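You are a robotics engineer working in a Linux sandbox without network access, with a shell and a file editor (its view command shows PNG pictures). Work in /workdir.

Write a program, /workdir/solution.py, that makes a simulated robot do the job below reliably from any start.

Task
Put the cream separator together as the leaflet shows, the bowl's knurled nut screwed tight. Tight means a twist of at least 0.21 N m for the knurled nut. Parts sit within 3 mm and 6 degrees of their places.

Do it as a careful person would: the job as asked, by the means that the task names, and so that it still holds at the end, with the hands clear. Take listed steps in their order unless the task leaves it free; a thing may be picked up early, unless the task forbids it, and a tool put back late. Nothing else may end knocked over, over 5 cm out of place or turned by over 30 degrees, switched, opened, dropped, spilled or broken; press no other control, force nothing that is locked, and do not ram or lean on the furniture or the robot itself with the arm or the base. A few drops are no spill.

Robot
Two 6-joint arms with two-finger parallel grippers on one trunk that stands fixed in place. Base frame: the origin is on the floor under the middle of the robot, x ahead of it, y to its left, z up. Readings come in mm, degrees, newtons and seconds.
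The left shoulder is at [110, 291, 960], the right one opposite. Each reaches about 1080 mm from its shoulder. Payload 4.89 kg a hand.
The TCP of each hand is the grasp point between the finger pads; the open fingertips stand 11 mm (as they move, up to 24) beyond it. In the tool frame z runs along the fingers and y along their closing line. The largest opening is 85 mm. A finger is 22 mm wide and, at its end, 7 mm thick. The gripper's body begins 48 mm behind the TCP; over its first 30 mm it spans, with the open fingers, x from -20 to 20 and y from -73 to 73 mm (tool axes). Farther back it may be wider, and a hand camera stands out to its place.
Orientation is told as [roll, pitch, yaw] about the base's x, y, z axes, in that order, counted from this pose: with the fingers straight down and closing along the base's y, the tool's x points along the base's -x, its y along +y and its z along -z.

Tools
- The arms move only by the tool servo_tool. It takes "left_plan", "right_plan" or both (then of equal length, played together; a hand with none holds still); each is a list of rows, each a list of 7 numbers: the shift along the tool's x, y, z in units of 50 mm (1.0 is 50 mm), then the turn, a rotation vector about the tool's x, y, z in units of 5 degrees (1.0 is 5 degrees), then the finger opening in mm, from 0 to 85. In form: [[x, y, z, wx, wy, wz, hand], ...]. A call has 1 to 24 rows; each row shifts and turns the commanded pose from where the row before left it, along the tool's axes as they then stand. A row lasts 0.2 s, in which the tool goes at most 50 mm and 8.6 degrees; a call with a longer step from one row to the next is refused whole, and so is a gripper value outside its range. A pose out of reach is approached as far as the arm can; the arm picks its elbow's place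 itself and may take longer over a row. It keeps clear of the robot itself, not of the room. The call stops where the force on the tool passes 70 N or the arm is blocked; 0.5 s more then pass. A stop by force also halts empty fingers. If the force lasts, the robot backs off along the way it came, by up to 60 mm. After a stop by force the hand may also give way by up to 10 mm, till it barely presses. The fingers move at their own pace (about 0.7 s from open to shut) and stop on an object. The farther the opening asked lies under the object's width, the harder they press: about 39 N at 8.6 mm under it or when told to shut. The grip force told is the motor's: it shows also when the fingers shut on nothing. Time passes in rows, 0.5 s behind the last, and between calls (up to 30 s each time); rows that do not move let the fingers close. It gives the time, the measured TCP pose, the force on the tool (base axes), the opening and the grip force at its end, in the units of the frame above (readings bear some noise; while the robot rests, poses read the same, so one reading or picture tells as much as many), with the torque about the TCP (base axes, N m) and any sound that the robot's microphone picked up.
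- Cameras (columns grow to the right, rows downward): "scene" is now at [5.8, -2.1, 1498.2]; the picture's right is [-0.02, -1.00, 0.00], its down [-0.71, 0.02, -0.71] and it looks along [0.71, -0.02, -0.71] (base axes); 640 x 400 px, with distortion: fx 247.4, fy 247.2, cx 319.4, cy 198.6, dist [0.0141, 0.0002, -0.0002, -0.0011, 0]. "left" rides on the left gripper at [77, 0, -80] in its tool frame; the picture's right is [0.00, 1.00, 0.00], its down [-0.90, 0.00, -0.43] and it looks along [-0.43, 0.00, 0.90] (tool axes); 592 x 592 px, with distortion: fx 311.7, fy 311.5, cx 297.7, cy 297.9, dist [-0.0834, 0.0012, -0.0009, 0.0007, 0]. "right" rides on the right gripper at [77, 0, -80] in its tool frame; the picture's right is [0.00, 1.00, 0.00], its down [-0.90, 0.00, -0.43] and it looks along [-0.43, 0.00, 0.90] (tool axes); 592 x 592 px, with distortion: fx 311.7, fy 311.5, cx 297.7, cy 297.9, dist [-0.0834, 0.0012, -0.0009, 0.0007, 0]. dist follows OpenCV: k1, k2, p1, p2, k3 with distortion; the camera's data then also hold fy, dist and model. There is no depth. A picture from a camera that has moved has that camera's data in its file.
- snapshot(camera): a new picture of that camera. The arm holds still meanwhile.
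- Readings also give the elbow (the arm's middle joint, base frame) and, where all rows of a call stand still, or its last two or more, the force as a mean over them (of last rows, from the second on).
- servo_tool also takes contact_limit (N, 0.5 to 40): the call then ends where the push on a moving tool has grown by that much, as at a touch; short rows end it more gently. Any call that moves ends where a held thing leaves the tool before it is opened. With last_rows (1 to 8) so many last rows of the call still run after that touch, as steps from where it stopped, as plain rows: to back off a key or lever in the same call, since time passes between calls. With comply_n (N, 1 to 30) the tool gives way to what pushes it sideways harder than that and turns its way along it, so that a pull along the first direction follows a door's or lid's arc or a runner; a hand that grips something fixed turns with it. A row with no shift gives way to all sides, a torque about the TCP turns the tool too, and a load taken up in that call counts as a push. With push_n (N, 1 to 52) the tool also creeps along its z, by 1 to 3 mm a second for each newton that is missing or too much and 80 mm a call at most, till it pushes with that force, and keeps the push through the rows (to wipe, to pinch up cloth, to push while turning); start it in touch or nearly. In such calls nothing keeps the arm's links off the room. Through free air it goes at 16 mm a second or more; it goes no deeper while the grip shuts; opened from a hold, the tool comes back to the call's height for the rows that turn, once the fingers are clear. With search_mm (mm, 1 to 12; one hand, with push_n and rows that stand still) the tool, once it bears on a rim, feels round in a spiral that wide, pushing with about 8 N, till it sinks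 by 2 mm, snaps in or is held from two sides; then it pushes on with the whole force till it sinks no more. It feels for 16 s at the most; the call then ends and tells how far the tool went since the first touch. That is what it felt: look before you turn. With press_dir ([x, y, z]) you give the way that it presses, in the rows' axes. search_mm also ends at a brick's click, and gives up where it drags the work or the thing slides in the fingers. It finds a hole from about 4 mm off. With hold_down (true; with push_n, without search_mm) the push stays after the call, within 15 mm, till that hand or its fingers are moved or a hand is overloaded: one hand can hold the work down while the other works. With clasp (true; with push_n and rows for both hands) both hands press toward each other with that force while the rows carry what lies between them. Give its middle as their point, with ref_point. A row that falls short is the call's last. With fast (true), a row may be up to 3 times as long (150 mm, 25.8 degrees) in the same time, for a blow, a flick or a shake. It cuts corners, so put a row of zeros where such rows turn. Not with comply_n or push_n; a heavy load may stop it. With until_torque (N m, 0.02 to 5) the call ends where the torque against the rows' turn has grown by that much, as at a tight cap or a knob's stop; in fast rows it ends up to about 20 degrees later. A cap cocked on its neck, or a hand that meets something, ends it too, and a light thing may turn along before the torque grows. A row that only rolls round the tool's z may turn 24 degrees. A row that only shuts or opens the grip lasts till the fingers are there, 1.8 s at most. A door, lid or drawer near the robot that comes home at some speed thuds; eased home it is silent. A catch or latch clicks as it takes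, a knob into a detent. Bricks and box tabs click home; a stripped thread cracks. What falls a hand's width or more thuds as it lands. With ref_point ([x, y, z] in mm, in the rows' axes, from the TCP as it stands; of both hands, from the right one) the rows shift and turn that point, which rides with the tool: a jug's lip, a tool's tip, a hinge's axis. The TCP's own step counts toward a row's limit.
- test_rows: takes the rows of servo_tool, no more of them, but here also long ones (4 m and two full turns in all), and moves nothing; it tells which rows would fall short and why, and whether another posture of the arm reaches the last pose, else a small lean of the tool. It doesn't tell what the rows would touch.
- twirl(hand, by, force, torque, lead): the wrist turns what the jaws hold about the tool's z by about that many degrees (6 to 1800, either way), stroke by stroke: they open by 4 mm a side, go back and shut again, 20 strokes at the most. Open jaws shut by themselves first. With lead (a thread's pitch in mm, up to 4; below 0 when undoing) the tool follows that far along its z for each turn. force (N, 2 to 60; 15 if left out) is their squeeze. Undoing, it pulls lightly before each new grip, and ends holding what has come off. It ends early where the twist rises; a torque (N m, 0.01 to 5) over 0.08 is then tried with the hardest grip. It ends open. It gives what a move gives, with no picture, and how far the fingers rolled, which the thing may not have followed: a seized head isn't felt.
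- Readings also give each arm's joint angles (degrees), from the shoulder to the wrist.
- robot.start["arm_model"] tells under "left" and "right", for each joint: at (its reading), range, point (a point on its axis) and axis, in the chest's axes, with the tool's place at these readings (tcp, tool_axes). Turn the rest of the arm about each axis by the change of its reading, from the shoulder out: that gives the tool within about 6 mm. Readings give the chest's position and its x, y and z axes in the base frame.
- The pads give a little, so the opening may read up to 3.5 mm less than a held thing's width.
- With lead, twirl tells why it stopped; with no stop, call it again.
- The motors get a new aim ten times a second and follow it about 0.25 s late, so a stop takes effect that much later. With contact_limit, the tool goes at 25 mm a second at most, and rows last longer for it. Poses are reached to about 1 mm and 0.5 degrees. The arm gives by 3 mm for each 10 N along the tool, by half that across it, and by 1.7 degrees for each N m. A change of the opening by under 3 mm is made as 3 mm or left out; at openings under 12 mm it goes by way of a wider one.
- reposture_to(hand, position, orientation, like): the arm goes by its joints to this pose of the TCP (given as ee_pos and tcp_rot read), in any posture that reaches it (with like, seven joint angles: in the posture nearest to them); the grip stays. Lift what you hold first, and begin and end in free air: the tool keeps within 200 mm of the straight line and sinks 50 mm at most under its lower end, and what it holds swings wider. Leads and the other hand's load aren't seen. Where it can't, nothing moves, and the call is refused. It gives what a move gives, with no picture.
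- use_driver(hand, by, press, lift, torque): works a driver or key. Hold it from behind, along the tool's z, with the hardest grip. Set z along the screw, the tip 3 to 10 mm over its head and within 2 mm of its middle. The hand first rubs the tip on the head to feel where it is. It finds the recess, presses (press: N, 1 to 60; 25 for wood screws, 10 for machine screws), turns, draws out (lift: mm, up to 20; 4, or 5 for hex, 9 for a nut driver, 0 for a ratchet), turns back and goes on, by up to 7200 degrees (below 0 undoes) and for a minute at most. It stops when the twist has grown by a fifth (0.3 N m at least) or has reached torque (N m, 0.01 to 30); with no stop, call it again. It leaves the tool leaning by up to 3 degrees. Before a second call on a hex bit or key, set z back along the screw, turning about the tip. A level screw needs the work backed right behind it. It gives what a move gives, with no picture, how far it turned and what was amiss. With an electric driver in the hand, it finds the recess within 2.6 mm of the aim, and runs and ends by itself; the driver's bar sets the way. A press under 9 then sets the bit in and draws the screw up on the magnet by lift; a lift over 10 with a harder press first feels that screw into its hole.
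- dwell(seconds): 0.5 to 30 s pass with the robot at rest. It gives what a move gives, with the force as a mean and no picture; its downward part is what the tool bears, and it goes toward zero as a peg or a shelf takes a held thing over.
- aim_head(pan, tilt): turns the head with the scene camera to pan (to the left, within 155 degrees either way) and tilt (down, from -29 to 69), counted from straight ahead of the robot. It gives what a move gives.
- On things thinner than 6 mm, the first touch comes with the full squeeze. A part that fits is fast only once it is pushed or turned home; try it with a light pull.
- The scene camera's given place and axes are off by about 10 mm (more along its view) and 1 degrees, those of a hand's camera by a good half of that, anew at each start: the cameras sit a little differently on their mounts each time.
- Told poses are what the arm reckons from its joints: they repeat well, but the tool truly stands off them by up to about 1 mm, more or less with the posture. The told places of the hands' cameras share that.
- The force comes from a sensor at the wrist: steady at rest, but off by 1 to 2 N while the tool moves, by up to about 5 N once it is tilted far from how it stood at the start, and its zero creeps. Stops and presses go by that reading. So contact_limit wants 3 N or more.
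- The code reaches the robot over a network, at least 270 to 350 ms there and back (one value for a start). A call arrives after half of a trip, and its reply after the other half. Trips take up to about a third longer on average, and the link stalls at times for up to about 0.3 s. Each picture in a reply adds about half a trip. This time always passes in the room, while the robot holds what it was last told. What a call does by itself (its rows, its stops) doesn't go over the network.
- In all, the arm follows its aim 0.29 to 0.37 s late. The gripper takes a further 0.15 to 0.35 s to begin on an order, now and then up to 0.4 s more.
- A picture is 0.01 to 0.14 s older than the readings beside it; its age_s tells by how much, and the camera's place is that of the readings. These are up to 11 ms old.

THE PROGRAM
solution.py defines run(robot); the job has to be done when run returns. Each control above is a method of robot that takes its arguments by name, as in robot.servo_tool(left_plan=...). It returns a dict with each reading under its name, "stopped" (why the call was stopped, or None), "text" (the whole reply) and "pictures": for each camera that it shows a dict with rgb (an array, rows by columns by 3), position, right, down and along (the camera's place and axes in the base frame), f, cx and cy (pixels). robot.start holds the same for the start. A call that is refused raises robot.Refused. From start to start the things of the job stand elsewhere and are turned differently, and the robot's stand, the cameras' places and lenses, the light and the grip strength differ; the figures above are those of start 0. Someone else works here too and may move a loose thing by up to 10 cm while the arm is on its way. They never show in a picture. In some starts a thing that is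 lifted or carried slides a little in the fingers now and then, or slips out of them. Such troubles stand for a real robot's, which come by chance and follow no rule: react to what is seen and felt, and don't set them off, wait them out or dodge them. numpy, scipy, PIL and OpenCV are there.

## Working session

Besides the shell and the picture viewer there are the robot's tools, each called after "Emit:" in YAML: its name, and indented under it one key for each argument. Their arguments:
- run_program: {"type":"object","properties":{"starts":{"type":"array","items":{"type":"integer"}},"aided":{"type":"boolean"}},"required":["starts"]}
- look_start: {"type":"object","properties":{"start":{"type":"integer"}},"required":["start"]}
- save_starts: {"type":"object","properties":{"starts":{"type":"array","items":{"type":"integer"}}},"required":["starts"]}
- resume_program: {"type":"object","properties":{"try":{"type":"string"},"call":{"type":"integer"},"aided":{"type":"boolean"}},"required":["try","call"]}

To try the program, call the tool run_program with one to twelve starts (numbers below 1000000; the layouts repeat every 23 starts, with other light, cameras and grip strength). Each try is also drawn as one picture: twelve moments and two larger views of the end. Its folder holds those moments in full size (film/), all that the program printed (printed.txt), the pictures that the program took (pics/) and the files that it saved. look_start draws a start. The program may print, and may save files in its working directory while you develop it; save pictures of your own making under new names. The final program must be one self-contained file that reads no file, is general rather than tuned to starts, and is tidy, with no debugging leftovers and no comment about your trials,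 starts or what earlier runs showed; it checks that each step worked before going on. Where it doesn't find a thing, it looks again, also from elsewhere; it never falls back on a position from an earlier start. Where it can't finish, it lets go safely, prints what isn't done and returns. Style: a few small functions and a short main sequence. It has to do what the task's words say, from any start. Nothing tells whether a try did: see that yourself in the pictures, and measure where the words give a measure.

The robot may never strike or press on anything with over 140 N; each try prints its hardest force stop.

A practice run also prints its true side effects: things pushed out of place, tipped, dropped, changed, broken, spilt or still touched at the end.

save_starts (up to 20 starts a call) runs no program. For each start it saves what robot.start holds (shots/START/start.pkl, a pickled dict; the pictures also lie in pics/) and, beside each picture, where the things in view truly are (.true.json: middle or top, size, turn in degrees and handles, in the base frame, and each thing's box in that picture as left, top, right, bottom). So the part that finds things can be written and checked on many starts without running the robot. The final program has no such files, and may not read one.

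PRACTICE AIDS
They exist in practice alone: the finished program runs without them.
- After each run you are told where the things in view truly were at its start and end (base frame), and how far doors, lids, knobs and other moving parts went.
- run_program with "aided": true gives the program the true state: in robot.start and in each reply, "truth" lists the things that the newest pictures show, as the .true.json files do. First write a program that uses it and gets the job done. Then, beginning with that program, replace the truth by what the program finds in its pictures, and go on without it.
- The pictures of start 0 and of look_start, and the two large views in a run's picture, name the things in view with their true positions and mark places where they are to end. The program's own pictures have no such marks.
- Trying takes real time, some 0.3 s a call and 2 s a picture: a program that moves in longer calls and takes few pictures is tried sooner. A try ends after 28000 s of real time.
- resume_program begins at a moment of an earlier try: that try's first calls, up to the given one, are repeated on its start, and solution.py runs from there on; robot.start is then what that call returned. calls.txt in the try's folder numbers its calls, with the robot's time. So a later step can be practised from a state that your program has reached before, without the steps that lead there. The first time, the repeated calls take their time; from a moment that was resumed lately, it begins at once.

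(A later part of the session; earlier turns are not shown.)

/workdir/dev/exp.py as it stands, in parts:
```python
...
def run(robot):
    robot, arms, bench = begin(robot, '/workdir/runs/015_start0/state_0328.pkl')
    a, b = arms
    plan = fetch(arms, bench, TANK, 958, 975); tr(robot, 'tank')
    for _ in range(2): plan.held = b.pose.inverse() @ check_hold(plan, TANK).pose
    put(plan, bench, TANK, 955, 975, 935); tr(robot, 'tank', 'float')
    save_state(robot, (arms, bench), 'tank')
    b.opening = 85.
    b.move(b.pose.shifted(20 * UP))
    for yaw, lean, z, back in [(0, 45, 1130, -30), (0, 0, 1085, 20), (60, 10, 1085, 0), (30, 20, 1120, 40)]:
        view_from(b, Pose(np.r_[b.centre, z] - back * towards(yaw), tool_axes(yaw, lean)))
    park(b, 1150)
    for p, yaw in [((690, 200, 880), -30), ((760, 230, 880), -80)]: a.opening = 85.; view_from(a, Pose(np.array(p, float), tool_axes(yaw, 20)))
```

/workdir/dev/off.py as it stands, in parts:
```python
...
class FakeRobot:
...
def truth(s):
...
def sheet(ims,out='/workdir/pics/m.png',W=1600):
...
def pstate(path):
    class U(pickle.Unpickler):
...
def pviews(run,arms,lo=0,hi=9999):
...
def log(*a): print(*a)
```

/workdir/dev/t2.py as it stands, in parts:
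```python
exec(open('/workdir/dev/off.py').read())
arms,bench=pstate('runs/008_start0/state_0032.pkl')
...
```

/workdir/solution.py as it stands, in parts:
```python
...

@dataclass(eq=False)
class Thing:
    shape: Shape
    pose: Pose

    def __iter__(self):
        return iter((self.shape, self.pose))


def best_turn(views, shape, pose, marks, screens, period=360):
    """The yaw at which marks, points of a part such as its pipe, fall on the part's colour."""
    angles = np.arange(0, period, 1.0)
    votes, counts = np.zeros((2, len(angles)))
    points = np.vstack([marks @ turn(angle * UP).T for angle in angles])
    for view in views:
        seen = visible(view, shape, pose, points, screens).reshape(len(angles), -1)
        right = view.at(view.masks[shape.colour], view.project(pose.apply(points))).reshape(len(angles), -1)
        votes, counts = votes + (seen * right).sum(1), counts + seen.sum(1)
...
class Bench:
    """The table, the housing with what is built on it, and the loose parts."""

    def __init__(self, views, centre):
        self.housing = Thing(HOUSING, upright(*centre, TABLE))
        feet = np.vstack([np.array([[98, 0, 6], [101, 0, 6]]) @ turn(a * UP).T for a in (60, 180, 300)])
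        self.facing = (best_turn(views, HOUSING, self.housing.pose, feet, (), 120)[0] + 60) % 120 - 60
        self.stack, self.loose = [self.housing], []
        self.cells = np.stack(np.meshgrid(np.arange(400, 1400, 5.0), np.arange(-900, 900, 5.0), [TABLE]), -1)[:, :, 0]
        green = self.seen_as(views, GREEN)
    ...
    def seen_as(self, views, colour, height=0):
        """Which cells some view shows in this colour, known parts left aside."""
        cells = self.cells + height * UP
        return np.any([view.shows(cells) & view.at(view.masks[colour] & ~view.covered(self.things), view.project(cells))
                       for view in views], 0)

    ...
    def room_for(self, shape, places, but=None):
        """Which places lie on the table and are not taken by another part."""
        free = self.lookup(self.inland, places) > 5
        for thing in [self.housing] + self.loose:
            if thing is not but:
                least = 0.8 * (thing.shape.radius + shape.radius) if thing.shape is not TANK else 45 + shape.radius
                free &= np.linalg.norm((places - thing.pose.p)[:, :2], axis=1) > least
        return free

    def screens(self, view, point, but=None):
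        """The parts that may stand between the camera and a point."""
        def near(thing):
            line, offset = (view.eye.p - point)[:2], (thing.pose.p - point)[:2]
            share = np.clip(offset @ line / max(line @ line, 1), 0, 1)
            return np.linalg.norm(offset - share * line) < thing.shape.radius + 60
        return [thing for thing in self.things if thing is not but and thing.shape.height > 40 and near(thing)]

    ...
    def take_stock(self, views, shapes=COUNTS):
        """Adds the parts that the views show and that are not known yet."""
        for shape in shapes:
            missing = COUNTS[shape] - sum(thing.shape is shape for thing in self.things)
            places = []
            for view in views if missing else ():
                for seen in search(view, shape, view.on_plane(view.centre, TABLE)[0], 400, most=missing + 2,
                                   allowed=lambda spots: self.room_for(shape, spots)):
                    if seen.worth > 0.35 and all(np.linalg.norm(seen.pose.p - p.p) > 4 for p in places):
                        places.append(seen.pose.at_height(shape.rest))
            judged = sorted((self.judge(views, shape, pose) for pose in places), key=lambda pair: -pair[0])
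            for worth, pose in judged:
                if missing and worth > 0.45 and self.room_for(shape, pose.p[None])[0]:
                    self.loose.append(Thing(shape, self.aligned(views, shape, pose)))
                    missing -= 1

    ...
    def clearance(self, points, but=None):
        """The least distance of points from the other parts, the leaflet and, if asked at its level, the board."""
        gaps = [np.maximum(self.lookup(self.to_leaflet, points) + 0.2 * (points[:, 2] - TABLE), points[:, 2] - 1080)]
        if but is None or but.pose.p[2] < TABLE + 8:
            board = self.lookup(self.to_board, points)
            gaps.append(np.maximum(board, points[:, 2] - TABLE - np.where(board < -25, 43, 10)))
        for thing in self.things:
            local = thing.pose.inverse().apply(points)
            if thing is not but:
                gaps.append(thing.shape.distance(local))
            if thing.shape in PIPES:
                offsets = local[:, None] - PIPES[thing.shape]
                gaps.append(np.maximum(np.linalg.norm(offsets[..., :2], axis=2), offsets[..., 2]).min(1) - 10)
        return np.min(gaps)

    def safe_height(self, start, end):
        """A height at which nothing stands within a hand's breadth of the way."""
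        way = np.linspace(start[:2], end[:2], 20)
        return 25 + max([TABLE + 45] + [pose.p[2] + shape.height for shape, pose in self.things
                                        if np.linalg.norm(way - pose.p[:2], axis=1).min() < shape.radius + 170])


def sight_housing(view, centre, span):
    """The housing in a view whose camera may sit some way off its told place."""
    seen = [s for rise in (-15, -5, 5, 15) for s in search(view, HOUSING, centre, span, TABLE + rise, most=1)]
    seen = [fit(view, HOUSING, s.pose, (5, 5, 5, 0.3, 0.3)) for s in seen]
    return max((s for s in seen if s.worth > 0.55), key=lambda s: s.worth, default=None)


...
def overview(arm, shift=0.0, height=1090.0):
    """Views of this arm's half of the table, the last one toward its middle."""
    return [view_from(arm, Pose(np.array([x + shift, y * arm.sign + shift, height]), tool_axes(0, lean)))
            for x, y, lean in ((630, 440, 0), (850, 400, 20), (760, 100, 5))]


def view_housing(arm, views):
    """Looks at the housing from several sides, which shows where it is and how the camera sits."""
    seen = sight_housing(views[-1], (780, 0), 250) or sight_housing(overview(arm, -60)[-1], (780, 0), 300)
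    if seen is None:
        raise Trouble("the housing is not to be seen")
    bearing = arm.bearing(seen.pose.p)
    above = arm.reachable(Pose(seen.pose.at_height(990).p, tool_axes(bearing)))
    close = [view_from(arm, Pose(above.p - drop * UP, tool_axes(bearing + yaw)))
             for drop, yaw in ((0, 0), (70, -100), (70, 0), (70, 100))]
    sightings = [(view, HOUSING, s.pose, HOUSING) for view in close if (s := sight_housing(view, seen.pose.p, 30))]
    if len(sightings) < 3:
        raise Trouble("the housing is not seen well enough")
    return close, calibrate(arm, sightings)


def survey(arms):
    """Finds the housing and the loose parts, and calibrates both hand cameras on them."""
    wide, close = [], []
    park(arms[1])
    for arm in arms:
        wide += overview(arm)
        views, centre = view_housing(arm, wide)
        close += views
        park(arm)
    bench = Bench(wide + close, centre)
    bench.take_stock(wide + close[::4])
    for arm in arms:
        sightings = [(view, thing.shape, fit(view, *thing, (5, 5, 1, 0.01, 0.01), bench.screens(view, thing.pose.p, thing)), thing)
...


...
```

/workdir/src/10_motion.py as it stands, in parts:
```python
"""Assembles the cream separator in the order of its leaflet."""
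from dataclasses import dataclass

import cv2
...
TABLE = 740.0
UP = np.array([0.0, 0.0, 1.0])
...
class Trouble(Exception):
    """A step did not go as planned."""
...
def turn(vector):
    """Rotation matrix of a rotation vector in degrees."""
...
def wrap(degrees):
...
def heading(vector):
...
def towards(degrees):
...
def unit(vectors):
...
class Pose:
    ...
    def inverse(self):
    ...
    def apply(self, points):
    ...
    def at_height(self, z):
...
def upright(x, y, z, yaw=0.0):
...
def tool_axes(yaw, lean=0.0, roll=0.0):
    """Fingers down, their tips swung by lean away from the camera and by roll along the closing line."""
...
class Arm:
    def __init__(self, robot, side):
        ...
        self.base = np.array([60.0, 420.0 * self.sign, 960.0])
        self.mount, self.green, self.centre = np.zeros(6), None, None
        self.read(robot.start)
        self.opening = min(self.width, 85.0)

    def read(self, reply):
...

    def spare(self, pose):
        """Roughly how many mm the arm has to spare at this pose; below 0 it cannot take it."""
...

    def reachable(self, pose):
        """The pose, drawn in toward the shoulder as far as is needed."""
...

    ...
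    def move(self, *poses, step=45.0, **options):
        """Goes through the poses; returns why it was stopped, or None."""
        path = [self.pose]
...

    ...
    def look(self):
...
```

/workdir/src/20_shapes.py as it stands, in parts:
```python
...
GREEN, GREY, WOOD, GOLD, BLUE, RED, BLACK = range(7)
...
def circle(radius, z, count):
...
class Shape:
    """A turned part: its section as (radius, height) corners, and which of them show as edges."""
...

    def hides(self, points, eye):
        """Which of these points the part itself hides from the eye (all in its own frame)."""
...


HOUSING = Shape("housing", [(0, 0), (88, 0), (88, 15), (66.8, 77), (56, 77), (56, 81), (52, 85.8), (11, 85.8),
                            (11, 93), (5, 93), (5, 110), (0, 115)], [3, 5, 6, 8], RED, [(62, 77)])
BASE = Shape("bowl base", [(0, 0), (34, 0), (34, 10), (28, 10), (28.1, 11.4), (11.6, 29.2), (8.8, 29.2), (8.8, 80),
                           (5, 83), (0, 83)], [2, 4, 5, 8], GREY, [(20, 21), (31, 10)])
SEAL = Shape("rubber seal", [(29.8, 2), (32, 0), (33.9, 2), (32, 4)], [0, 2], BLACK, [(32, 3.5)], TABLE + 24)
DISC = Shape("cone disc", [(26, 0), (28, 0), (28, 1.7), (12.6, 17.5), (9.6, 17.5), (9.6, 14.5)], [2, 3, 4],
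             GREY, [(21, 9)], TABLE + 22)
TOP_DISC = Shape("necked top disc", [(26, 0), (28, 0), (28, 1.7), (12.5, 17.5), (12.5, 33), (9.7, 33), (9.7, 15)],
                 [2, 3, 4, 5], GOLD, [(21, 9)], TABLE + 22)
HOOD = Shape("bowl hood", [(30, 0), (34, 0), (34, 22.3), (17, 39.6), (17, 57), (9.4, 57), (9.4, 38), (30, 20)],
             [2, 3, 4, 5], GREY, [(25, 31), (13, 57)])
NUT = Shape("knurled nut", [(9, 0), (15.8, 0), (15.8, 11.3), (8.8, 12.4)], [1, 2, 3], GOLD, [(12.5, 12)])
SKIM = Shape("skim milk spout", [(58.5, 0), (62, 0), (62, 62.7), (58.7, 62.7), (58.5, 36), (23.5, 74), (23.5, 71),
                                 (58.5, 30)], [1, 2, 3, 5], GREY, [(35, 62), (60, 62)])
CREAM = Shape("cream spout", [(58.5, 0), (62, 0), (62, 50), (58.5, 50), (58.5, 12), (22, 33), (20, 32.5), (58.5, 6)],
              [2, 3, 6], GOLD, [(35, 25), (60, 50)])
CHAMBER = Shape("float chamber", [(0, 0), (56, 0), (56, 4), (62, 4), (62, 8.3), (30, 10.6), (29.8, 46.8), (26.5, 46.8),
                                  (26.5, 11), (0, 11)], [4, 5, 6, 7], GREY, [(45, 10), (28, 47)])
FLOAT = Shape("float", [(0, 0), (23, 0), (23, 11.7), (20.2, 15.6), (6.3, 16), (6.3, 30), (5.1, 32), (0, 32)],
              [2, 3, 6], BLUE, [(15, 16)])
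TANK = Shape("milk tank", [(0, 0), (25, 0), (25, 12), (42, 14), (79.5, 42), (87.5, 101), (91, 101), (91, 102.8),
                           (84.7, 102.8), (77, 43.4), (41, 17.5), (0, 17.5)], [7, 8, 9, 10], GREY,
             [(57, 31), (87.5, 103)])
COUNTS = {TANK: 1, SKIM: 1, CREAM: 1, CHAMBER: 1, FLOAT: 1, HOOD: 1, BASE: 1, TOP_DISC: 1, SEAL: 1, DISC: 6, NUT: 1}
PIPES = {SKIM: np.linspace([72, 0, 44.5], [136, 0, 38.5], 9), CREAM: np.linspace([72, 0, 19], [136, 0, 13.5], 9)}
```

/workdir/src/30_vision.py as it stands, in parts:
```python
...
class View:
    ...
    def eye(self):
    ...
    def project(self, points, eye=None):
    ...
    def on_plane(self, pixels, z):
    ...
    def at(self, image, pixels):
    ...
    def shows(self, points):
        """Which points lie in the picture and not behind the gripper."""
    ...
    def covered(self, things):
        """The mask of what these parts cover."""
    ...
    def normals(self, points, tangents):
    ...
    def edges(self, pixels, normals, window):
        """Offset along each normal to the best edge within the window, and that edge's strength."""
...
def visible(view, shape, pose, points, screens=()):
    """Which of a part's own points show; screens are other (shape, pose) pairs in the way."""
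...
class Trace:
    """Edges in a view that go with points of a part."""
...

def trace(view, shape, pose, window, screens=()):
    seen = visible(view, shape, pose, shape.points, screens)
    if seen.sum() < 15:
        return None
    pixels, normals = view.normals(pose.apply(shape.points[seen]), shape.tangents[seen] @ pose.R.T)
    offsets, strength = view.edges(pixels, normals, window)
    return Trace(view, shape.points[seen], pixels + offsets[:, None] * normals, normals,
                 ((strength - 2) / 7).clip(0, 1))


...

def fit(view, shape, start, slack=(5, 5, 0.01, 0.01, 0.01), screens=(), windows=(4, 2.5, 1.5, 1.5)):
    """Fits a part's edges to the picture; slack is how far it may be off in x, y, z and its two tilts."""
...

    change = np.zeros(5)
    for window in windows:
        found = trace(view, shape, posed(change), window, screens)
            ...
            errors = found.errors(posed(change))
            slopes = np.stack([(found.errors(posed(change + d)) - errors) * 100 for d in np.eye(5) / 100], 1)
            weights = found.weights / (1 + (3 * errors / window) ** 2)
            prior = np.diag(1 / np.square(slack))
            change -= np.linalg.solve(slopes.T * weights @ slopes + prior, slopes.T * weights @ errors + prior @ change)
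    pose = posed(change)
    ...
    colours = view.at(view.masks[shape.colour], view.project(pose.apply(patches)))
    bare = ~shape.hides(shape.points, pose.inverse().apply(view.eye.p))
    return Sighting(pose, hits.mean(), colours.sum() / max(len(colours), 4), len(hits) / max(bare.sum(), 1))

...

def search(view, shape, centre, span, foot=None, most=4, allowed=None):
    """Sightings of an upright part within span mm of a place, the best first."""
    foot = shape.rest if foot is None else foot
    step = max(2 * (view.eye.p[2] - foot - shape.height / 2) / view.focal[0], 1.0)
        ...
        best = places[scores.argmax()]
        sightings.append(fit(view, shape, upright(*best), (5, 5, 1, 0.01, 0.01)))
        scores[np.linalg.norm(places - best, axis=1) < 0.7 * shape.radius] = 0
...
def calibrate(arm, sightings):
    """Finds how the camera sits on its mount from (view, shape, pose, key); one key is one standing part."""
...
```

View /workdir/pics/m.png

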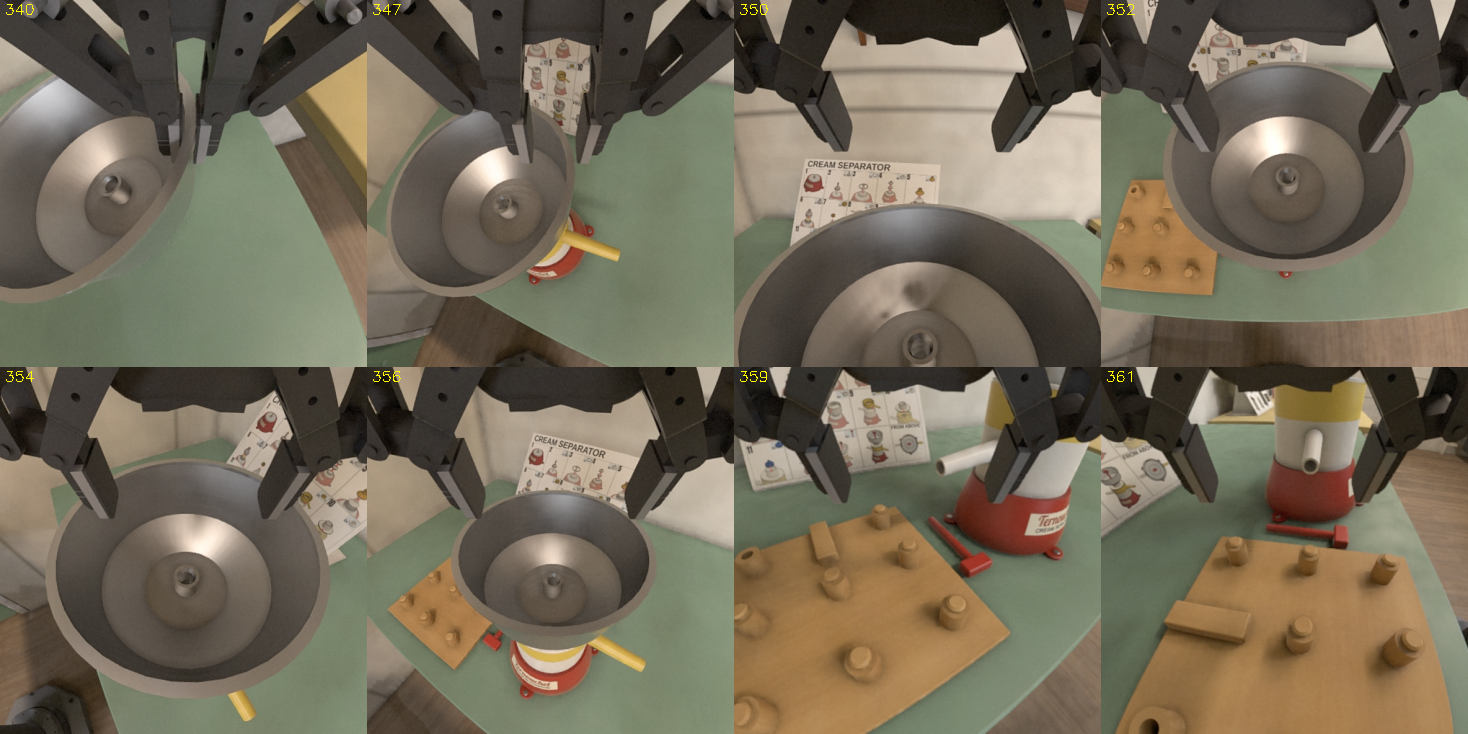

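```bash
cd /workdir
cat > dev/t_ring.py <<'EOF'
exec(open('/workdir/dev/off.py').read())
def ring(items,shape,r,z,hide=True):
    x=np.array([r,z],float);U=circle(1,0,90)
    for win in (4,3,2,1.5,1.5):
        T=[]
        for v,pose in items:
            P=U*x[0]+x[1]*UP;s=visible(v,shape,pose,P+1.0*UP) if hide else v.shows(pose.apply(P))
            if s.sum()<8: continue
            px,n=v.normals(pose.apply(P[s]),np.cross(UP,U[s])@pose.R.T);o,st=v.edges(px,n,win);T.append((v,pose,U[s],px+o[:,None]*n,n,((st-2)/7).clip(0,1)))
        f=lambda x:np.concatenate([((v.project(p.apply(u*x[0]+x[1]*UP))-px)*n).sum(1)*w for v,p,u,px,n,w in T])
        x=least_squares(f,x,loss='cauchy',f_scale=.5).x
    W=np.concatenate([t[5] for t in T]);e=np.abs(f(x))/np.maximum(W,1e-3)
    print(shape.name,(r,z),'->',x,'hit',round(((e<.9)*W).mean(),2),len(W))
if __name__=='__main__':
    arms,bench=pstate('runs/016_start0/state_0347.pkl')
    V=pviews('016_start0',arms,347,356);it=[(v,fit(v,TANK,upright(*arms[1].centre,951),(2,2,.3,.1,.1)).pose) for v in V]
    print([p.p for v,p in it])
    for r,z in [(91,102.8),(84.7,102.8),(77,43.4),(41,17.5),(9,35),(9,28),(6,35),(6.5,28),(9,18)]: ring(it[1:],TANK,r,z)
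    ims=[]
    for v,p in it[1:]:
        u=v.project(p.apply([0,0,28.])).astype(int);ims.append(cv2.resize(v.rgb[max(u[1]-40,0):u[1]+40,u[0]-40:u[0]+40][::-1,::-1],None,fx=4,fy=4,interpolation=cv2.INTER_CUBIC))
    sheet(ims)
    V=pviews('015_start0',arms,293,328);print([v.file[-8:-4] for v in V])
    it=[(V[0],upright(668.6,-432.8,740))]+[(v,upright(*v.arm.centre,916)) for v in (V[3],V[-1])]
    it=[(v,fit(v,CHAMBER,p,(2,2,.01,.01,.01)).pose) for v,p in it]
    for r,z in [(62,8.3),(30,10.6),(29.8,46.8),(26.5,46.8),(26.5,11)]: ring(it,CHAMBER,r,z)
EOF
python3 dev/t_ring.py
```

```text
[array([750.26,  -0.24, 951.01]), array([750.02,  -0.21, 951.26]), array([750.34,  -0.49, 951.35]), array([750.52,  -0.53, 951.22]), array([750.25,  -0.09, 951.23])]
milk tank (91, 102.8) -> [ 90.91 102.89] hit 0.82 220
milk tank (84.7, 102.8) -> [ 84.79 102.92] hit 0.97 237
milk tank (77, 43.4) -> [76.91 42.94] hit 0.99 277Traceback (most recent call last):
  File "/workdir/dev/t_ring.py", line 18, in <module>
    for r,z in [(91,102.8),(84.7,102.8),(77,43.4),(41,17.5),(9,35),(9,28),(6,35),(6.5,28),(9,18)]: ring(it[1:],TANK,r,z)
                                                                                                   ~~~~^^^^^^^^^^^^^^^^^
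  File "/workdir/dev/t_ring.py", line 11, in ring
    x=least_squares(f,x,loss='cauchy',f_scale=.5).x
      ~~~~~~~~~~~~~^^^^^^^^^^^^^^^^^^^^^^^^^^^^^^
    return func(*args, **kwargs)
    vector_fun = VectorFunction(
        fun_wrapped,
    ...<6 lines>...
        workers=workers
    )
    self._update_fun()
    ~~~~~~~~~~~~~~~~^^
    self.f = self.fun_wrapped(xp_copy(self.x))
             ~~~~~~~~~~~~~~~~^^^^^^^^^^^^^^^^^
    return np.atleast_1d(self.fun(x))
                         ~~~~~~~~^^^
    return self.f(x, *self.args, **self.kwargs)
           ~~~~~~^^^^^^^^^^^^^^^^^^^^^^^^^^^^^^
  File "/workdir/dev/t_ring.py", line 10, in <lambda>
    f=lambda x:np.concatenate([((v.project(p.apply(u*x[0]+x[1]*UP))-px)*n).sum(1)*w for v,p,u,px,n,w in T])
               ~~~~~~~~~~~~~~^^^^^^^^^^^^^^^^^^^^^^^^^^^^^^^^^^^^^^^^^^^^^^^^^^^^^^^^^^^^^^^^^^^^^^^^^^^^^^
ValueError: need at least one array to concatenate
```

View /workdir/pics/m.png

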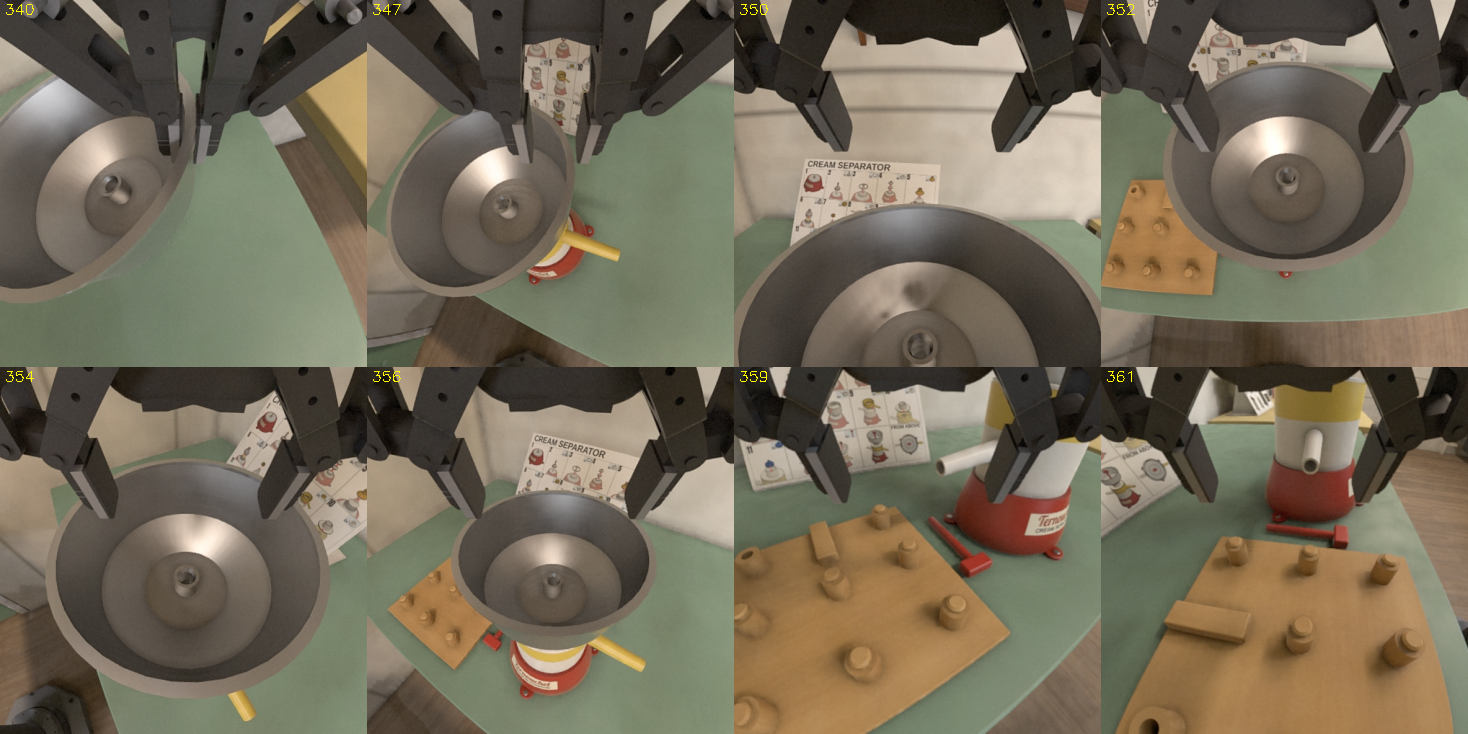

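```bash
cd /workdir && sed -i 's/for r,z in \[(91,102.8).*/for r,z in [(41,17.5),(33,15),(30,12),(9,35),(9,31),(9,39),(6,35),(6.5,31),(7,39)]: ring(it[1:],TANK,r,z,False)/' dev/t_ring.py && python3 dev/t_ring.py
```

```text
[array([750.26,  -0.24, 951.01]), array([750.02,  -0.21, 951.26]), array([750.34,  -0.49, 951.35]), array([750.52,  -0.53, 951.22]), array([750.25,  -0.09, 951.23])]
milk tank (41, 17.5) -> [42.93 15.87] hit 0.57 317
milk tank (33, 15) -> [36.28  8.37] hit 0.03 315
milk tank (30, 12) -> [32.45  7.75] hit 0.03 314
milk tank (9, 35) -> [ 8.9  38.13] hit 0.79 360
milk tank (9, 31) -> [ 8.87 29.45] hit 0.41 345
milk tank (9, 39) -> [ 8.9  38.13] hit 0.79 360
milk tank (6, 35) -> [ 6.63 33.56] hit 0.7 360
milk tank (6.5, 31) -> [ 6.63 33.55] hit 0.7 360
milk tank (7, 39) -> [ 8.9  38.13] hit 0.79 360
['0294', '0302', '0304', '0311', '0314', '0320', '0322', '0328']
float chamber (62, 8.3) -> [62.08 10.11] hit 0.99 255
float chamber (30, 10.6) -> [30.02 11.76] hit 0.83 101
float chamber (29.8, 46.8) -> [29.03 47.2 ] hit 0.72 245
float chamber (26.5, 46.8) -> [26.83 47.29] hit 0.94 247
float chamber (26.5, 11) -> [-17.69  80.54] hit 0.08 189
```

View /workdir/pics/m.png

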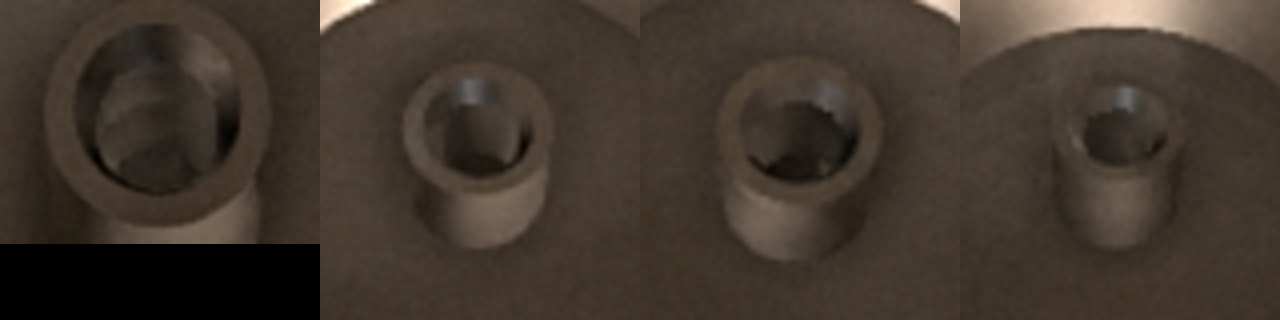

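```bash
cd /workdir && python3 - <<'EOF'
def edit(p,*pairs):
    s=open(p).read()
    for a,b in pairs:
        assert s.count(a)==1,(p,a,s.count(a))
        s=s.replace(a,b)
    open(p,'w').write(s)
def between(p,a,b):
    s=open(p).read();i=s.index(a);return s[i:s.index(b,i)] if b else s[i:]
p='src/10_motion.py'
edit(p,("from dataclasses import dataclass\n","from copy import copy\nfrom dataclasses import dataclass\nfrom itertools import product\n"),
(between(p,"    def spare(","    def reachable("),'''    def posture(self, pose):
        """The wrist's middle, the way that the arm points, the wrist's link and the forearm's end, from the base."""
        wrist = pose.p - 242 * pose.R[:, 2] - self.base
        ahead = towards(heading(wrist) + self.sign * np.degrees(np.arcsin(134 / max(np.hypot(*wrist[:2]), 135))))
        fingers = pose.R[:, 2]
        link = unit(fingers @ ahead * UP - fingers[2] * ahead)
        end = wrist - 100 * link
        return wrist, ahead, link, end @ ahead * ahead + end[2] * UP

    def spare(self, pose):
        """Roughly how many mm the arm has to spare at this pose; below 0 it cannot take it."""
        wrist, _, link, end = self.posture(pose)
        roll = np.degrees(np.arccos(np.clip(-link @ pose.R[:, 0], -1, 1)))
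        return min(815 - np.linalg.norm(end), 3 * (168 - roll), np.hypot(*wrist[:2]) - 250)

    def links(self, pose):
        """Points along the middle of the forearm and the wrist."""
        wrist, ahead, link, end = self.posture(pose)
        along = np.linalg.norm(end) / 2 + 18
        elbow = along * unit(end) + np.sqrt(max(425 ** 2 - along ** 2, 0)) * unit(end @ ahead * UP - end[2] * ahead)
        joints = elbow, end, wrist - 100 * link, wrist
        return self.base + np.vstack([np.linspace(a, b, 8) for a, b in zip(joints, joints[1:])])

'''),
("        self.mount, self.green, self.centre = np.zeros(6), None, None\n","        self.mount, self.green, self.hold = np.zeros(6), None, None\n"),
('''        """Goes through the poses; returns why it was stopped, or None."""''','''        """Goes through the poses; returns why it was stopped, or None."""'''),
)
p='src/20_shapes.py'
edit(p,(between(p,"    def hides(","HOUSING = "),'''    def outline(self, eye):
        """Points on the edges that this eye may see, and their tangents."""
        return self.points, self.tangents

    def contains(self, points):
        column = np.round(np.hypot(points[..., 0], points[..., 1]) * 4).astype(int)
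        row = np.round(points[..., 2] * 4).astype(int)
        rows, columns = self.solid.shape
        inside = (row >= 0) & (row < rows) & (column < columns)
        return inside & (self.solid[row.clip(0, rows - 1), column.clip(0, columns - 1)] > 0)

    def hides(self, points, eye):
        """Which of these points the part itself hides from the eye (all in its own frame)."""
        depths = np.arange(1.5, 2 * self.radius + self.height, 1.0)
        return self.contains(points[:, None] + unit(eye - points)[:, None] * depths[:, None]).any(1)


class Peg(Shape):
    """The tap peg: its tip at the origin, its shaft along z and the long side of its head along x."""
    HEAD, CORE, ROUND, SHAFT = 110 * UP, np.array([16.5, 4.5, 7.5]), 2.5, 5.25

    def __init__(self):
        super().__init__("tap peg", [(0, 0), (5.25, 0), (5.25, 100), (20, 100), (20, 120), (0, 120)], [1], RED, [(0, 0)])
        self.patches = np.array([[5.3 * x, 5.3 * y, z] for x, y, _ in circle(1, 0, 8) for z in range(10, 95, 12)])

    def distance(self, points):
        head = np.linalg.norm(np.maximum(np.abs(points - self.HEAD) - self.CORE, 0), axis=-1) - self.ROUND
        return np.minimum(head, np.linalg.norm(points - points[..., 2:].clip(5, 100) * UP, axis=-1) - self.SHAFT)

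    def contains(self, points):
        return self.distance(points) < -0.4

    def outline(self, eye):
        side = unit(np.cross(UP, eye))
        marks = [(sign * self.SHAFT * side + z * UP, UP) for sign in (-1, 1) for z in range(8, 98, 5)]
        down = unit(np.cross(side, eye - 4 * UP))
        down *= -np.sign(down[2])
        marks += [(3 * UP + np.hypot(3 * down[2], 4 * np.hypot(*down[:2])) * down + k * side, side) for k in (-1, 0, 1)]
        for axis, half in zip(np.eye(3), self.CORE):
            across = unit(np.cross(axis, eye - self.HEAD))
            for normal, share in product((across, -across), np.linspace(-0.85, 0.85, int(half / 1.5) + 2)):
                marks.append((self.HEAD + np.sign(normal.round(6)) * self.CORE + self.ROUND * normal + share * half * axis, axis))
        return tuple(np.array(column) for column in zip(*marks))


'''),
(between(p,"CHAMBER = ","FLOAT = "),'''CHAMBER = Shape("float chamber", [(0, 0), (56, 0), (56, 6), (62, 6), (62, 10.1), (30, 11.8), (29.2, 47.2), (26.8, 47.2),
                                  (26.8, 11), (0, 11)], [4, 5, 6, 7], GREY, [(45, 11.5), (28, 47.3)])
'''),
("(84.7, 102.8), (77, 43.4), (41, 17.5), (0, 17.5)]","(84.7, 102.8), (77, 43), (42.9, 15.8), (0, 15)]"),
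(between(p,"COUNTS = ","PIPES = "),'''PEG = Peg()
COUNTS = {TANK: 1, SKIM: 1, CREAM: 1, CHAMBER: 1, FLOAT: 1, HOOD: 1, BASE: 1, TOP_DISC: 1, SEAL: 1, DISC: 6, NUT: 1, PEG: 1}
'''))
open(p,'a').write('''

@dataclass(eq=False)
class Seat:
    """A step of the leaflet: the height of the part's foot when home and when it first enters, and its guide."""
    shape: Shape
    height: float
    entry: float
    guide: Shape = HOUSING
    yaws: tuple = tuple(range(0, 360, 10))


BOWL = [Seat(BASE, 833, 855), Seat(SEAL, 843, 916), *(Seat(DISC, 847.7 + 2.9 * i, 916) for i in range(6)),
        Seat(TOP_DISC, 865, 916), Seat(HOOD, 847.3, 916), Seat(NUT, 912.8, 916)]
TOWER = [Seat(SKIM, 817.2, 917, yaws=(90,)), Seat(CREAM, 873.1, 917, SKIM, (-90,)), Seat(CHAMBER, 916, 924, CREAM),
         Seat(FLOAT, 927, 964, CHAMBER), Seat(TANK, 951, 964, CHAMBER), Seat(PEG, 965, 990, TANK, (-90, 90))]
''')
p='src/30_vision.py'
edit(p,(between(p,"def trace(","    offsets, strength"),'''def trace(view, shape, pose, window, screens=()):
    points, tangents = shape.outline(pose.inverse().apply(view.eye.p))
    seen = visible(view, shape, pose, points, screens)
    if seen.sum() < 15:
        return None
    pixels, normals = view.normals(pose.apply(points[seen]), tangents[seen] @ pose.R.T)
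'''),
("""    return Trace(view, shape.points[seen], pixels + offsets[:, None] * normals, normals,
                 ((strength - 2) / 7).clip(0, 1))""","""    return Trace(view, points[seen], pixels + offsets[:, None] * normals, normals, ((strength - 2) / 7).clip(0, 1))"""),
(between(p,"def fit(","    for window in windows"),'''def fit(view, shape, start, shift=(5, 5, 0), tilt=(0, 0, 0), screens=(), windows=(4, 2.5, 1.5, 1.5), frame=None):
    """Fits a part's edges to the picture; it may be off by so much along and about the axes of the frame."""
    def posed(change):
        return frame @ Pose(change[:3], turn(change[3:])) @ local

    frame = frame or upright(*start.p)
    local, change = frame.inverse() @ start, np.zeros(6)
    prior = np.diag(1 / np.square(np.r_[shift, tilt] + 0.01))
'''),
("np.eye(5) / 100","np.eye(6) / 100"),("            prior = np.diag(1 / np.square(slack))\n",""),
("""    bare = ~shape.hides(shape.points, pose.inverse().apply(view.eye.p))
""","""    eye = pose.inverse().apply(view.eye.p)
    bare = ~shape.hides(shape.outline(eye)[0], eye)
"""),
("upright(*best), (5, 5, 1, 0.01, 0.01)))","upright(*best), (5, 5, 1)))"),
('''    """Sightings of an upright part within span mm of a place, the best first."""
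''','''    """Sightings of a part at rest within span mm of a place, the best first."""
    if shape is PEG:
        return search_peg(view, centre, span, allowed)
'''),
("def search(view","""def lying_peg(head, bearing, on_edge):
    \"\"\"The peg on the table with its head here and its tip toward the bearing.\"\"\"
    rise = 19.3 if on_edge else 7.0
    axes = turn(bearing * UP) @ turn([0, np.degrees((rise - 5.2) / 106) - 90, 0]) @ turn((0 if on_edge else 90) * UP)
    return Pose(np.r_[head[:2], TABLE + rise] - axes @ PEG.HEAD, axes)


def fit_lying_peg(view, pose, screens=(), windows=(4, 2.5, 1.5, 1.5)):
    return fit(view, PEG, pose, (5, 5, 0), (0, 0, 4), screens, windows, upright(*pose.apply(PEG.HEAD)))


def search_peg(view, centre, span, allowed):
    \"\"\"Sightings of the lying peg: a red bar with a wide end and nothing red beside it.\"\"\"
    red = view.masks[RED]
    heads = view.on_plane(np.r_[np.argwhere(red[::2, ::2])[:, ::-1] * 2, [view.centre]], TABLE + 12)
    heads = heads[np.unique(np.round(heads / 3), axis=0, return_index=True)[1]]
    heads = heads[(np.linalg.norm(heads[:, :2] - centre[:2], axis=1) < 1.4 * span + 110) & allowed(heads)]
    if not len(heads):
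        return []
    inside = [(x, 0, -6) for x in range(14, 108, 10)] + [(0, y, 0) for y in (-6, 0, 6)]
    outside = [(x, y, -8) for x in range(30, 110, 15) for y in (-13, 13)] + [(122, 0, -8), (-20, 0, -5)]
    bearings = np.arange(0, 360, 3)

    def share(marks, bearing):
        return view.at(red, view.project(heads[:, None] + np.array(marks) @ turn(bearing * UP).T)).mean(1)

    scores = np.array([share(inside, bearing) - share(outside, bearing) for bearing in bearings])
    row, column = np.unravel_index(scores.argmax(), scores.shape)
    if scores.max() < 0.45:
        return []
    ends = (heads[column], bearings[row]), (heads[column] + 100 * towards(bearings[row]), bearings[row] + 180)
    seen = [fit_lying_peg(view, lying_peg(head + slide * towards(bearing), bearing, on_edge), (), (6, 4, 2.5, 1.5))
            for (head, bearing), slide, on_edge in product(ends, (-7, 0, 7), (False, True))]
    return sorted(seen, key=lambda sighting: -sighting.worth)[:2]


def search(view"""))
EOF
cat > src/40_bench.py <<'EOF'


# ---------------------------------------------------------------- what stands where

@dataclass(eq=False)
class Thing:
    shape: Shape
    pose: Pose

    def __iter__(self):
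        return iter((self.shape, self.pose))

    @property
    def middle(self):
        return self.pose.apply(self.shape.height / 2 * UP)

    @property
    def skin(self):
        """Points all over the part."""
        points = [circle(r, z, 16) for r, z in self.shape.section] + [np.linspace(0 * UP, self.shape.height * UP, 9)]
        if self.shape is PEG:
            points = [points[-1], PEG.HEAD + np.array(list(product((-19, 19), (-7, 7), (-10, 10))))]
        return self.pose.apply(np.vstack(points + [PIPES.get(self.shape, np.zeros((1, 3)))]))


def best_turn(views, shape, pose, marks, screens, period=360):
    """The yaw at which marks, points of a part such as its pipe, fall on the part's colour, and their share."""
    angles = np.arange(0, period, 1.0)
    votes, counts = np.zeros((2, len(angles)))
    points = np.vstack([marks @ turn(angle * UP).T for angle in angles])
    for view in views:
        seen = visible(view, shape, pose, points, screens).reshape(len(angles), -1)
        right = view.at(view.masks[shape.colour], view.project(pose.apply(points))).reshape(len(angles), -1)
        votes, counts = votes + (seen * right).sum(1), counts + seen.sum(1)
    share = votes / np.maximum(counts, len(marks) * 0.7)
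    near = np.arange(-12, 13)
    peak = max(range(period), key=lambda i: share[(i + near[8:-8]) % period].sum())
    weights = np.maximum(share[(peak + near) % period] - 0.5 * share[peak], 0)
    return peak + near @ weights / max(weights.sum(), 1e-6), share[peak]


def largest(mask, least):
    """The largest patch of a mask, without what is narrower than least cells."""
    labels = cv2.connectedComponents(cv2.morphologyEx(mask.astype(np.uint8), cv2.MORPH_OPEN, np.ones((least, least))))[1]
    return ((labels == np.bincount(labels[labels > 0], minlength=1).argmax()) & (labels > 0)).astype(np.uint8)


def distance_map(mask):
    """For cells of 5 mm, the distance from the mask; below 0 within it."""
    outside, inside = (cv2.distanceTransform(m, cv2.DIST_L2, 5).clip(0, 400) for m in (1 - mask, mask))
    return 5 * (outside - inside)


class Bench:
    """The table, the housing with what is built on it, and the loose parts."""

    def __init__(self, views, centre):
        self.housing = Thing(HOUSING, upright(*centre, TABLE))
        feet = np.vstack([np.array([[98, 0, 6], [101, 0, 6]]) @ turn(a * UP).T for a in (60, 180, 300)])
        self.facing = (best_turn(views, HOUSING, self.housing.pose, feet, (), 120)[0] + 60) % 120 - 60
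        self.stack, self.loose = [self.housing], []
        self.cells = np.stack(np.meshgrid(np.arange(400, 1400, 5.0), np.arange(-900, 900, 5.0), [TABLE]), -1)[:, :, 0]
        top = largest(self.seen_as(views, GREEN), 5)
        self.inland = -distance_map(cv2.fillConvexPoly(top, cv2.convexHull(cv2.findNonZero(top)), 1))
        self.to_leaflet = self.to_board = None

    def map_fixtures(self, views):
        """Maps the distance from the board and from the leaflet."""
        wood = cv2.morphologyEx(self.seen_as(views, WOOD, 10).astype(np.uint8), cv2.MORPH_CLOSE, np.ones((9, 9)))
        self.to_board = distance_map(largest(wood & (self.inland > 0), 25))
        tall = self.seen_as(views, GREY) & ~self.seen_as(views, GREEN)
        self.to_leaflet = distance_map(largest(tall & (self.to_board > 10) & (self.inland > 15), 9))

    @property
    def things(self):
        return self.stack + self.loose

    def seated(self, shape):
        return next(thing for thing in self.stack if thing.shape is shape)

    def goals(self, seat):
        """The poses in which a part may end on its seat."""
        return [upright(*self.seated(seat.guide).pose.p[:2], seat.height, self.facing + yaw) for yaw in seat.yaws]

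    def ahead_of(self, seat):
        """The bench as it will be when the turn of this part of the tower comes."""
        later = copy(self)
        for earlier in TOWER[:TOWER.index(seat)]:
            if all(thing.shape is not earlier.shape for thing in self.stack):
                later.stack = later.stack + [Thing(earlier.shape, later.goals(earlier)[0])]
                later.loose = [thing for thing in later.loose if thing.shape is not earlier.shape]
        return later

    def seen_as(self, views, colour, height=0):
        """Which cells some view shows in this colour, known parts left aside."""
        cells = self.cells + height * UP
        return np.any([view.shows(cells) & view.at(view.masks[colour] & ~view.covered(self.things), view.project(cells))
                       for view in views], 0)

    def lookup(self, grid, points):
        index = np.round((points[..., :2] - self.cells[0, 0, :2]) / 5).astype(int)
        return grid[index[..., 1].clip(0, grid.shape[0] - 1), index[..., 0].clip(0, grid.shape[1] - 1)]

    def room_for(self, shape, places):
        """Which places lie on the table and are not taken by another part."""
        free = self.lookup(self.inland, places) > 5
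        for thing in [self.housing] + self.loose:
            if thing.shape is not PEG:
                least = 0.8 * sum(45 if s is TANK else s.radius for s in (thing.shape, shape))
                free &= np.linalg.norm((places - thing.pose.p)[:, :2], axis=1) > least
        return free

    def screens(self, view, point, but=None):
        """The parts that may stand between the camera and a point."""
        def near(thing):
            line, offset = (view.eye.p - point)[:2], (thing.pose.p - point)[:2]
            share = np.clip(offset @ line / max(line @ line, 1), 0, 1)
            return np.linalg.norm(offset - share * line) < thing.shape.radius + 60
        return [thing for thing in self.things if thing is not but and thing.shape.height > 40 and near(thing)]

    def refit(self, view, thing, windows=(4, 2.5, 1.5, 1.5)):
        """A sighting of a thing that rests about where it is thought to."""
        screens = self.screens(view, thing.middle, thing)
        if thing.shape is PEG:
            return fit_lying_peg(view, thing.pose, screens, windows)
        seen = fit(view, *thing, (4, 4, 0.3), screens=screens, windows=windows)
        seen.pose = Pose(seen.pose.at_height(thing.pose.p[2]).p, thing.pose.R)
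        return seen

    def judge(self, views, thing):
        """How well the views agree that a thing is there; its pose is taken from the best of them."""
        seen = [self.refit(view, thing, (3, 1.5)) for view in views if view.shows(thing.middle + 10 * UP)]
        seen = sorted((s for s in seen if s.share > 0.4), key=lambda s: -s.worth)[:2]
        if not seen:
            return 0
        thing.pose = seen[0].pose
        return np.mean([s.worth for s in seen]) * (0.8 + 0.1 * len(seen))

    def take_stock(self, views, shapes=COUNTS):
        """Adds the parts that the views show and that are not known yet."""
        for shape in shapes:
            missing = COUNTS[shape] - sum(thing.shape is shape for thing in self.things)
            found = []
            for view in views if missing else ():
                for seen in search(view, shape, view.on_plane(view.centre, TABLE)[0], 400, most=missing + 2,
                                   allowed=lambda spots: self.room_for(shape, spots)):
                    thing = Thing(shape, seen.pose if shape is PEG else upright(*seen.pose.p[:2], shape.rest))
                    if seen.worth > 0.35 and all(np.linalg.norm(thing.middle - other.middle) > 4 for other in found):
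                        found.append(thing)
            for worth, thing in sorted(((self.judge(views, thing), thing) for thing in found), key=lambda pair: -pair[0]):
                log('  stock', shape.name, thing.middle, round(worth, 2)) if worth > 0.3 else None #DBG
                if missing and worth > 0.45 and self.room_for(shape, thing.middle[None])[0]:
                    self.align(views, thing)
                    self.loose.append(thing)
                    missing -= 1

    def align(self, views, thing):
        """Turns a spout's x along its pipe, if the views show that."""
        if thing.shape in PIPES:
            others = [other for other in self.things if other is not thing and other.shape.colour == thing.shape.colour
                      and other.shape.radius > 40]
            yaw, share = best_turn(views, thing.shape, upright(*thing.pose.p), PIPES[thing.shape], others)
            log('  pipe', thing.shape.name, round(heading(thing.pose.R[:, 0]), 1), '->', round(wrap(yaw), 1), round(share, 2)) #DBG
            if share > 0.75:
                thing.pose = upright(*thing.pose.p, yaw)

    def clearance(self, points, but=None):
        """The least distance of points from the other parts, the leaflet and, if asked at its level, the board."""
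        gaps = [np.maximum(self.lookup(self.to_leaflet, points) + 0.2 * (points[:, 2] - TABLE), points[:, 2] - 1080)]
        if but is None or but.pose.p[2] < TABLE + 8:
            board = self.lookup(self.to_board, points)
            gaps.append(np.maximum(board, points[:, 2] - TABLE - np.where(board < -25, 43, 10)))
        for thing in self.things:
            local = thing.pose.inverse().apply(points)
            if thing is not but:
                gaps.append(thing.shape.distance(local))
            if thing.shape in PIPES:
                offsets = local[:, None] - PIPES[thing.shape]
                gaps.append(np.maximum(np.linalg.norm(offsets[..., :2], axis=2), offsets[..., 2]).min(1) - 10)
        return np.min(gaps)

    def safe_height(self, start, end):
        """A height at which nothing stands within a hand's breadth of the way."""
        way = np.linspace(start[:2], end[:2], 20)
        return 20 + max([TABLE + 45] + [thing.skin[:, 2].max() for thing in self.things
                                        if np.linalg.norm(way - thing.middle[:2], axis=1).min() < thing.shape.radius + 170])


def sight_housing(view, centre, span):
    """The housing in a view whose camera may sit some way off its told place."""
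    seen = [s for rise in (-15, -5, 5, 15) for s in search(view, HOUSING, centre, span, TABLE + rise, most=1)]
    seen = [fit(view, HOUSING, s.pose, (5, 5, 5), (0.3, 0.3, 0)) for s in seen]
    return max((s for s in seen if s.worth > 0.55), key=lambda s: s.worth, default=None)


def park(arm, height=1100.0):
    if np.linalg.norm(arm.pose.p[:2] - [500, 480 * arm.sign]) > 10:
        rise = arm.reachable(arm.pose.at_height(max(height, arm.pose.p[2])))
        arm.move(rise, Pose(np.array([500, 480 * arm.sign, rise.p[2]]), tool_axes(0)))


def view_from(arm, pose):
    arm.opening = 85.0
    arm.move(arm.reachable(pose))
    return arm.look()


def overview(arm, shift=0.0, height=1090.0):
    """Views of this arm's half of the table, the last one toward its middle."""
    return [view_from(arm, Pose(np.array([x + shift, y * arm.sign + shift, height]), tool_axes(0, lean)))
            for x, y, lean in ((630, 440, 0), (850, 400, 20), (760, 100, 5))]


def view_housing(arm, views):
    """Looks at the housing from several sides, which shows where it is and how the camera sits."""
    seen = sight_housing(views[-1], (780, 0), 250) or sight_housing(overview(arm, -60)[-1], (780, 0), 300)
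    if seen is None:
        raise Trouble("the housing is not to be seen")
    bearing = arm.bearing(seen.pose.p)
    above = arm.reachable(Pose(seen.pose.at_height(990).p, tool_axes(bearing)))
    close = [view_from(arm, Pose(above.p - drop * UP, tool_axes(bearing + yaw)))
             for drop, yaw in ((0, 0), (70, -100), (70, 0), (70, 100))]
    sightings = [(view, HOUSING, s.pose, HOUSING) for view in close if (s := sight_housing(view, seen.pose.p, 30))]
    if len(sightings) < 3:
        raise Trouble("the housing is not seen well enough")
    return close, calibrate(arm, sightings)


def survey(arms):
    """Finds the housing and the loose parts, and calibrates both hand cameras on them."""
    wide, close = [], []
    park(arms[1])
    for arm in arms:
        wide += overview(arm)
        views, centre = view_housing(arm, wide)
        close += views
        park(arm)
    bench = Bench(wide + close, centre)
    bench.take_stock(wide + close[::4])
    centres = []
    for arm in arms:
        sightings = [(view, thing, fit(view, *thing, (5, 5, 1), screens=bench.screens(view, thing.pose.p, thing)))
                     for thing in bench.things for view in wide + close if view.arm is arm and thing.shape is not PEG]
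        centres.append(calibrate(arm, [(view, key.shape, s.pose, key) for view, key, s in sightings if s.worth > 0.6]))
    bench.housing.pose = upright(*np.mean(centres, 0), TABLE)
    log('centres', centres) #DBG
    for thing in bench.loose:
        bench.judge(wide + close, thing)
    bench.take_stock(wide + close[::4])
    bench.map_fixtures(wide + close)
    return bench
EOF
cat > dev/t_peg.py <<'EOF'
exec(open('/workdir/dev/off.py').read())
ims=[]
def test(V,bench,st):
    bench.loose=[t for t in bench.loose if t.shape is not PEG];t=time.time();bench.take_stock(V,[PEG]);th=bench.loose[-1]
    print(st,truth(st)['tap peg'],th.shape.name,th.middle,round(heading(-th.pose.R[:,2]),1),abs(th.pose.R[2,0])>.5,round(time.time()-t,1));return th
def ov(v,pose,sc):
    im=cv2.resize(v.rgb,None,fx=sc,fy=sc,interpolation=cv2.INTER_CUBIC);im=(255*(im/255)**.7).astype(np.uint8)
    P=PEG.outline(pose.inverse().apply(v.eye.p))[0];U=v.project(pose.apply(P))
    for u in U[visible(v,PEG,pose,P)]: cv2.circle(im,tuple(int(x) for x in((u+.5)*sc-.5).round()),1,(0,255,255),-1)
    a=np.clip(U.min(0)-8,0,560).astype(int)*sc;b=np.clip(U.max(0)+8,30,592).astype(int)*sc
    return im[a[1]:b[1],a[0]:b[0]][::-1,::-1]
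arms,bench=pstate('runs/009_start0/state_0032.pkl');V=pviews('009_start0',arms,0,32)
th=test(V[:4]+V[7:11],bench,0)
for v in V[:7]+pviews('009_start0',arms,87,87):
    s=bench.refit(v,th);print(s.pose.p,round(s.match,2),round(s.colour,2),round(s.share,2))
    if s.share>.8: ims.append(ov(v,s.pose,3))
sheet(ims[-4:])
EOF
python3 dev/t_peg.py
```

```text
  stock tap peg [747.63 112.24 746.15] 0.89
  stock tap peg [743.16 109.12 752.67] 0.51
  stock tap peg [727.85 111.75 746.15] 0.51
  stock tap peg [730.94 111.45 746.15] 0.46
0 [array([748., 112., 747.])] tap peg [747.63 112.24 746.15] -1.4 False 2.3
[807.89 108.   745.13] 0.72 0.88 1.0
[808.27 107.74 745.13] 0.63 1.0 0.49
[808.01 109.19 745.13] 0.83 0.88 1.0
[807.71 109.28 745.13] 0.78 1.0 1.0
[808.06 109.74 745.13] 0.81 1.0 1.0
[808.07 109.44 745.13] 0.69 0.95 1.0
[808.12 111.06 745.13] 0.82 0.83 0.48
[808.05 110.71 745.13] 0.62 0.75 1.0
```

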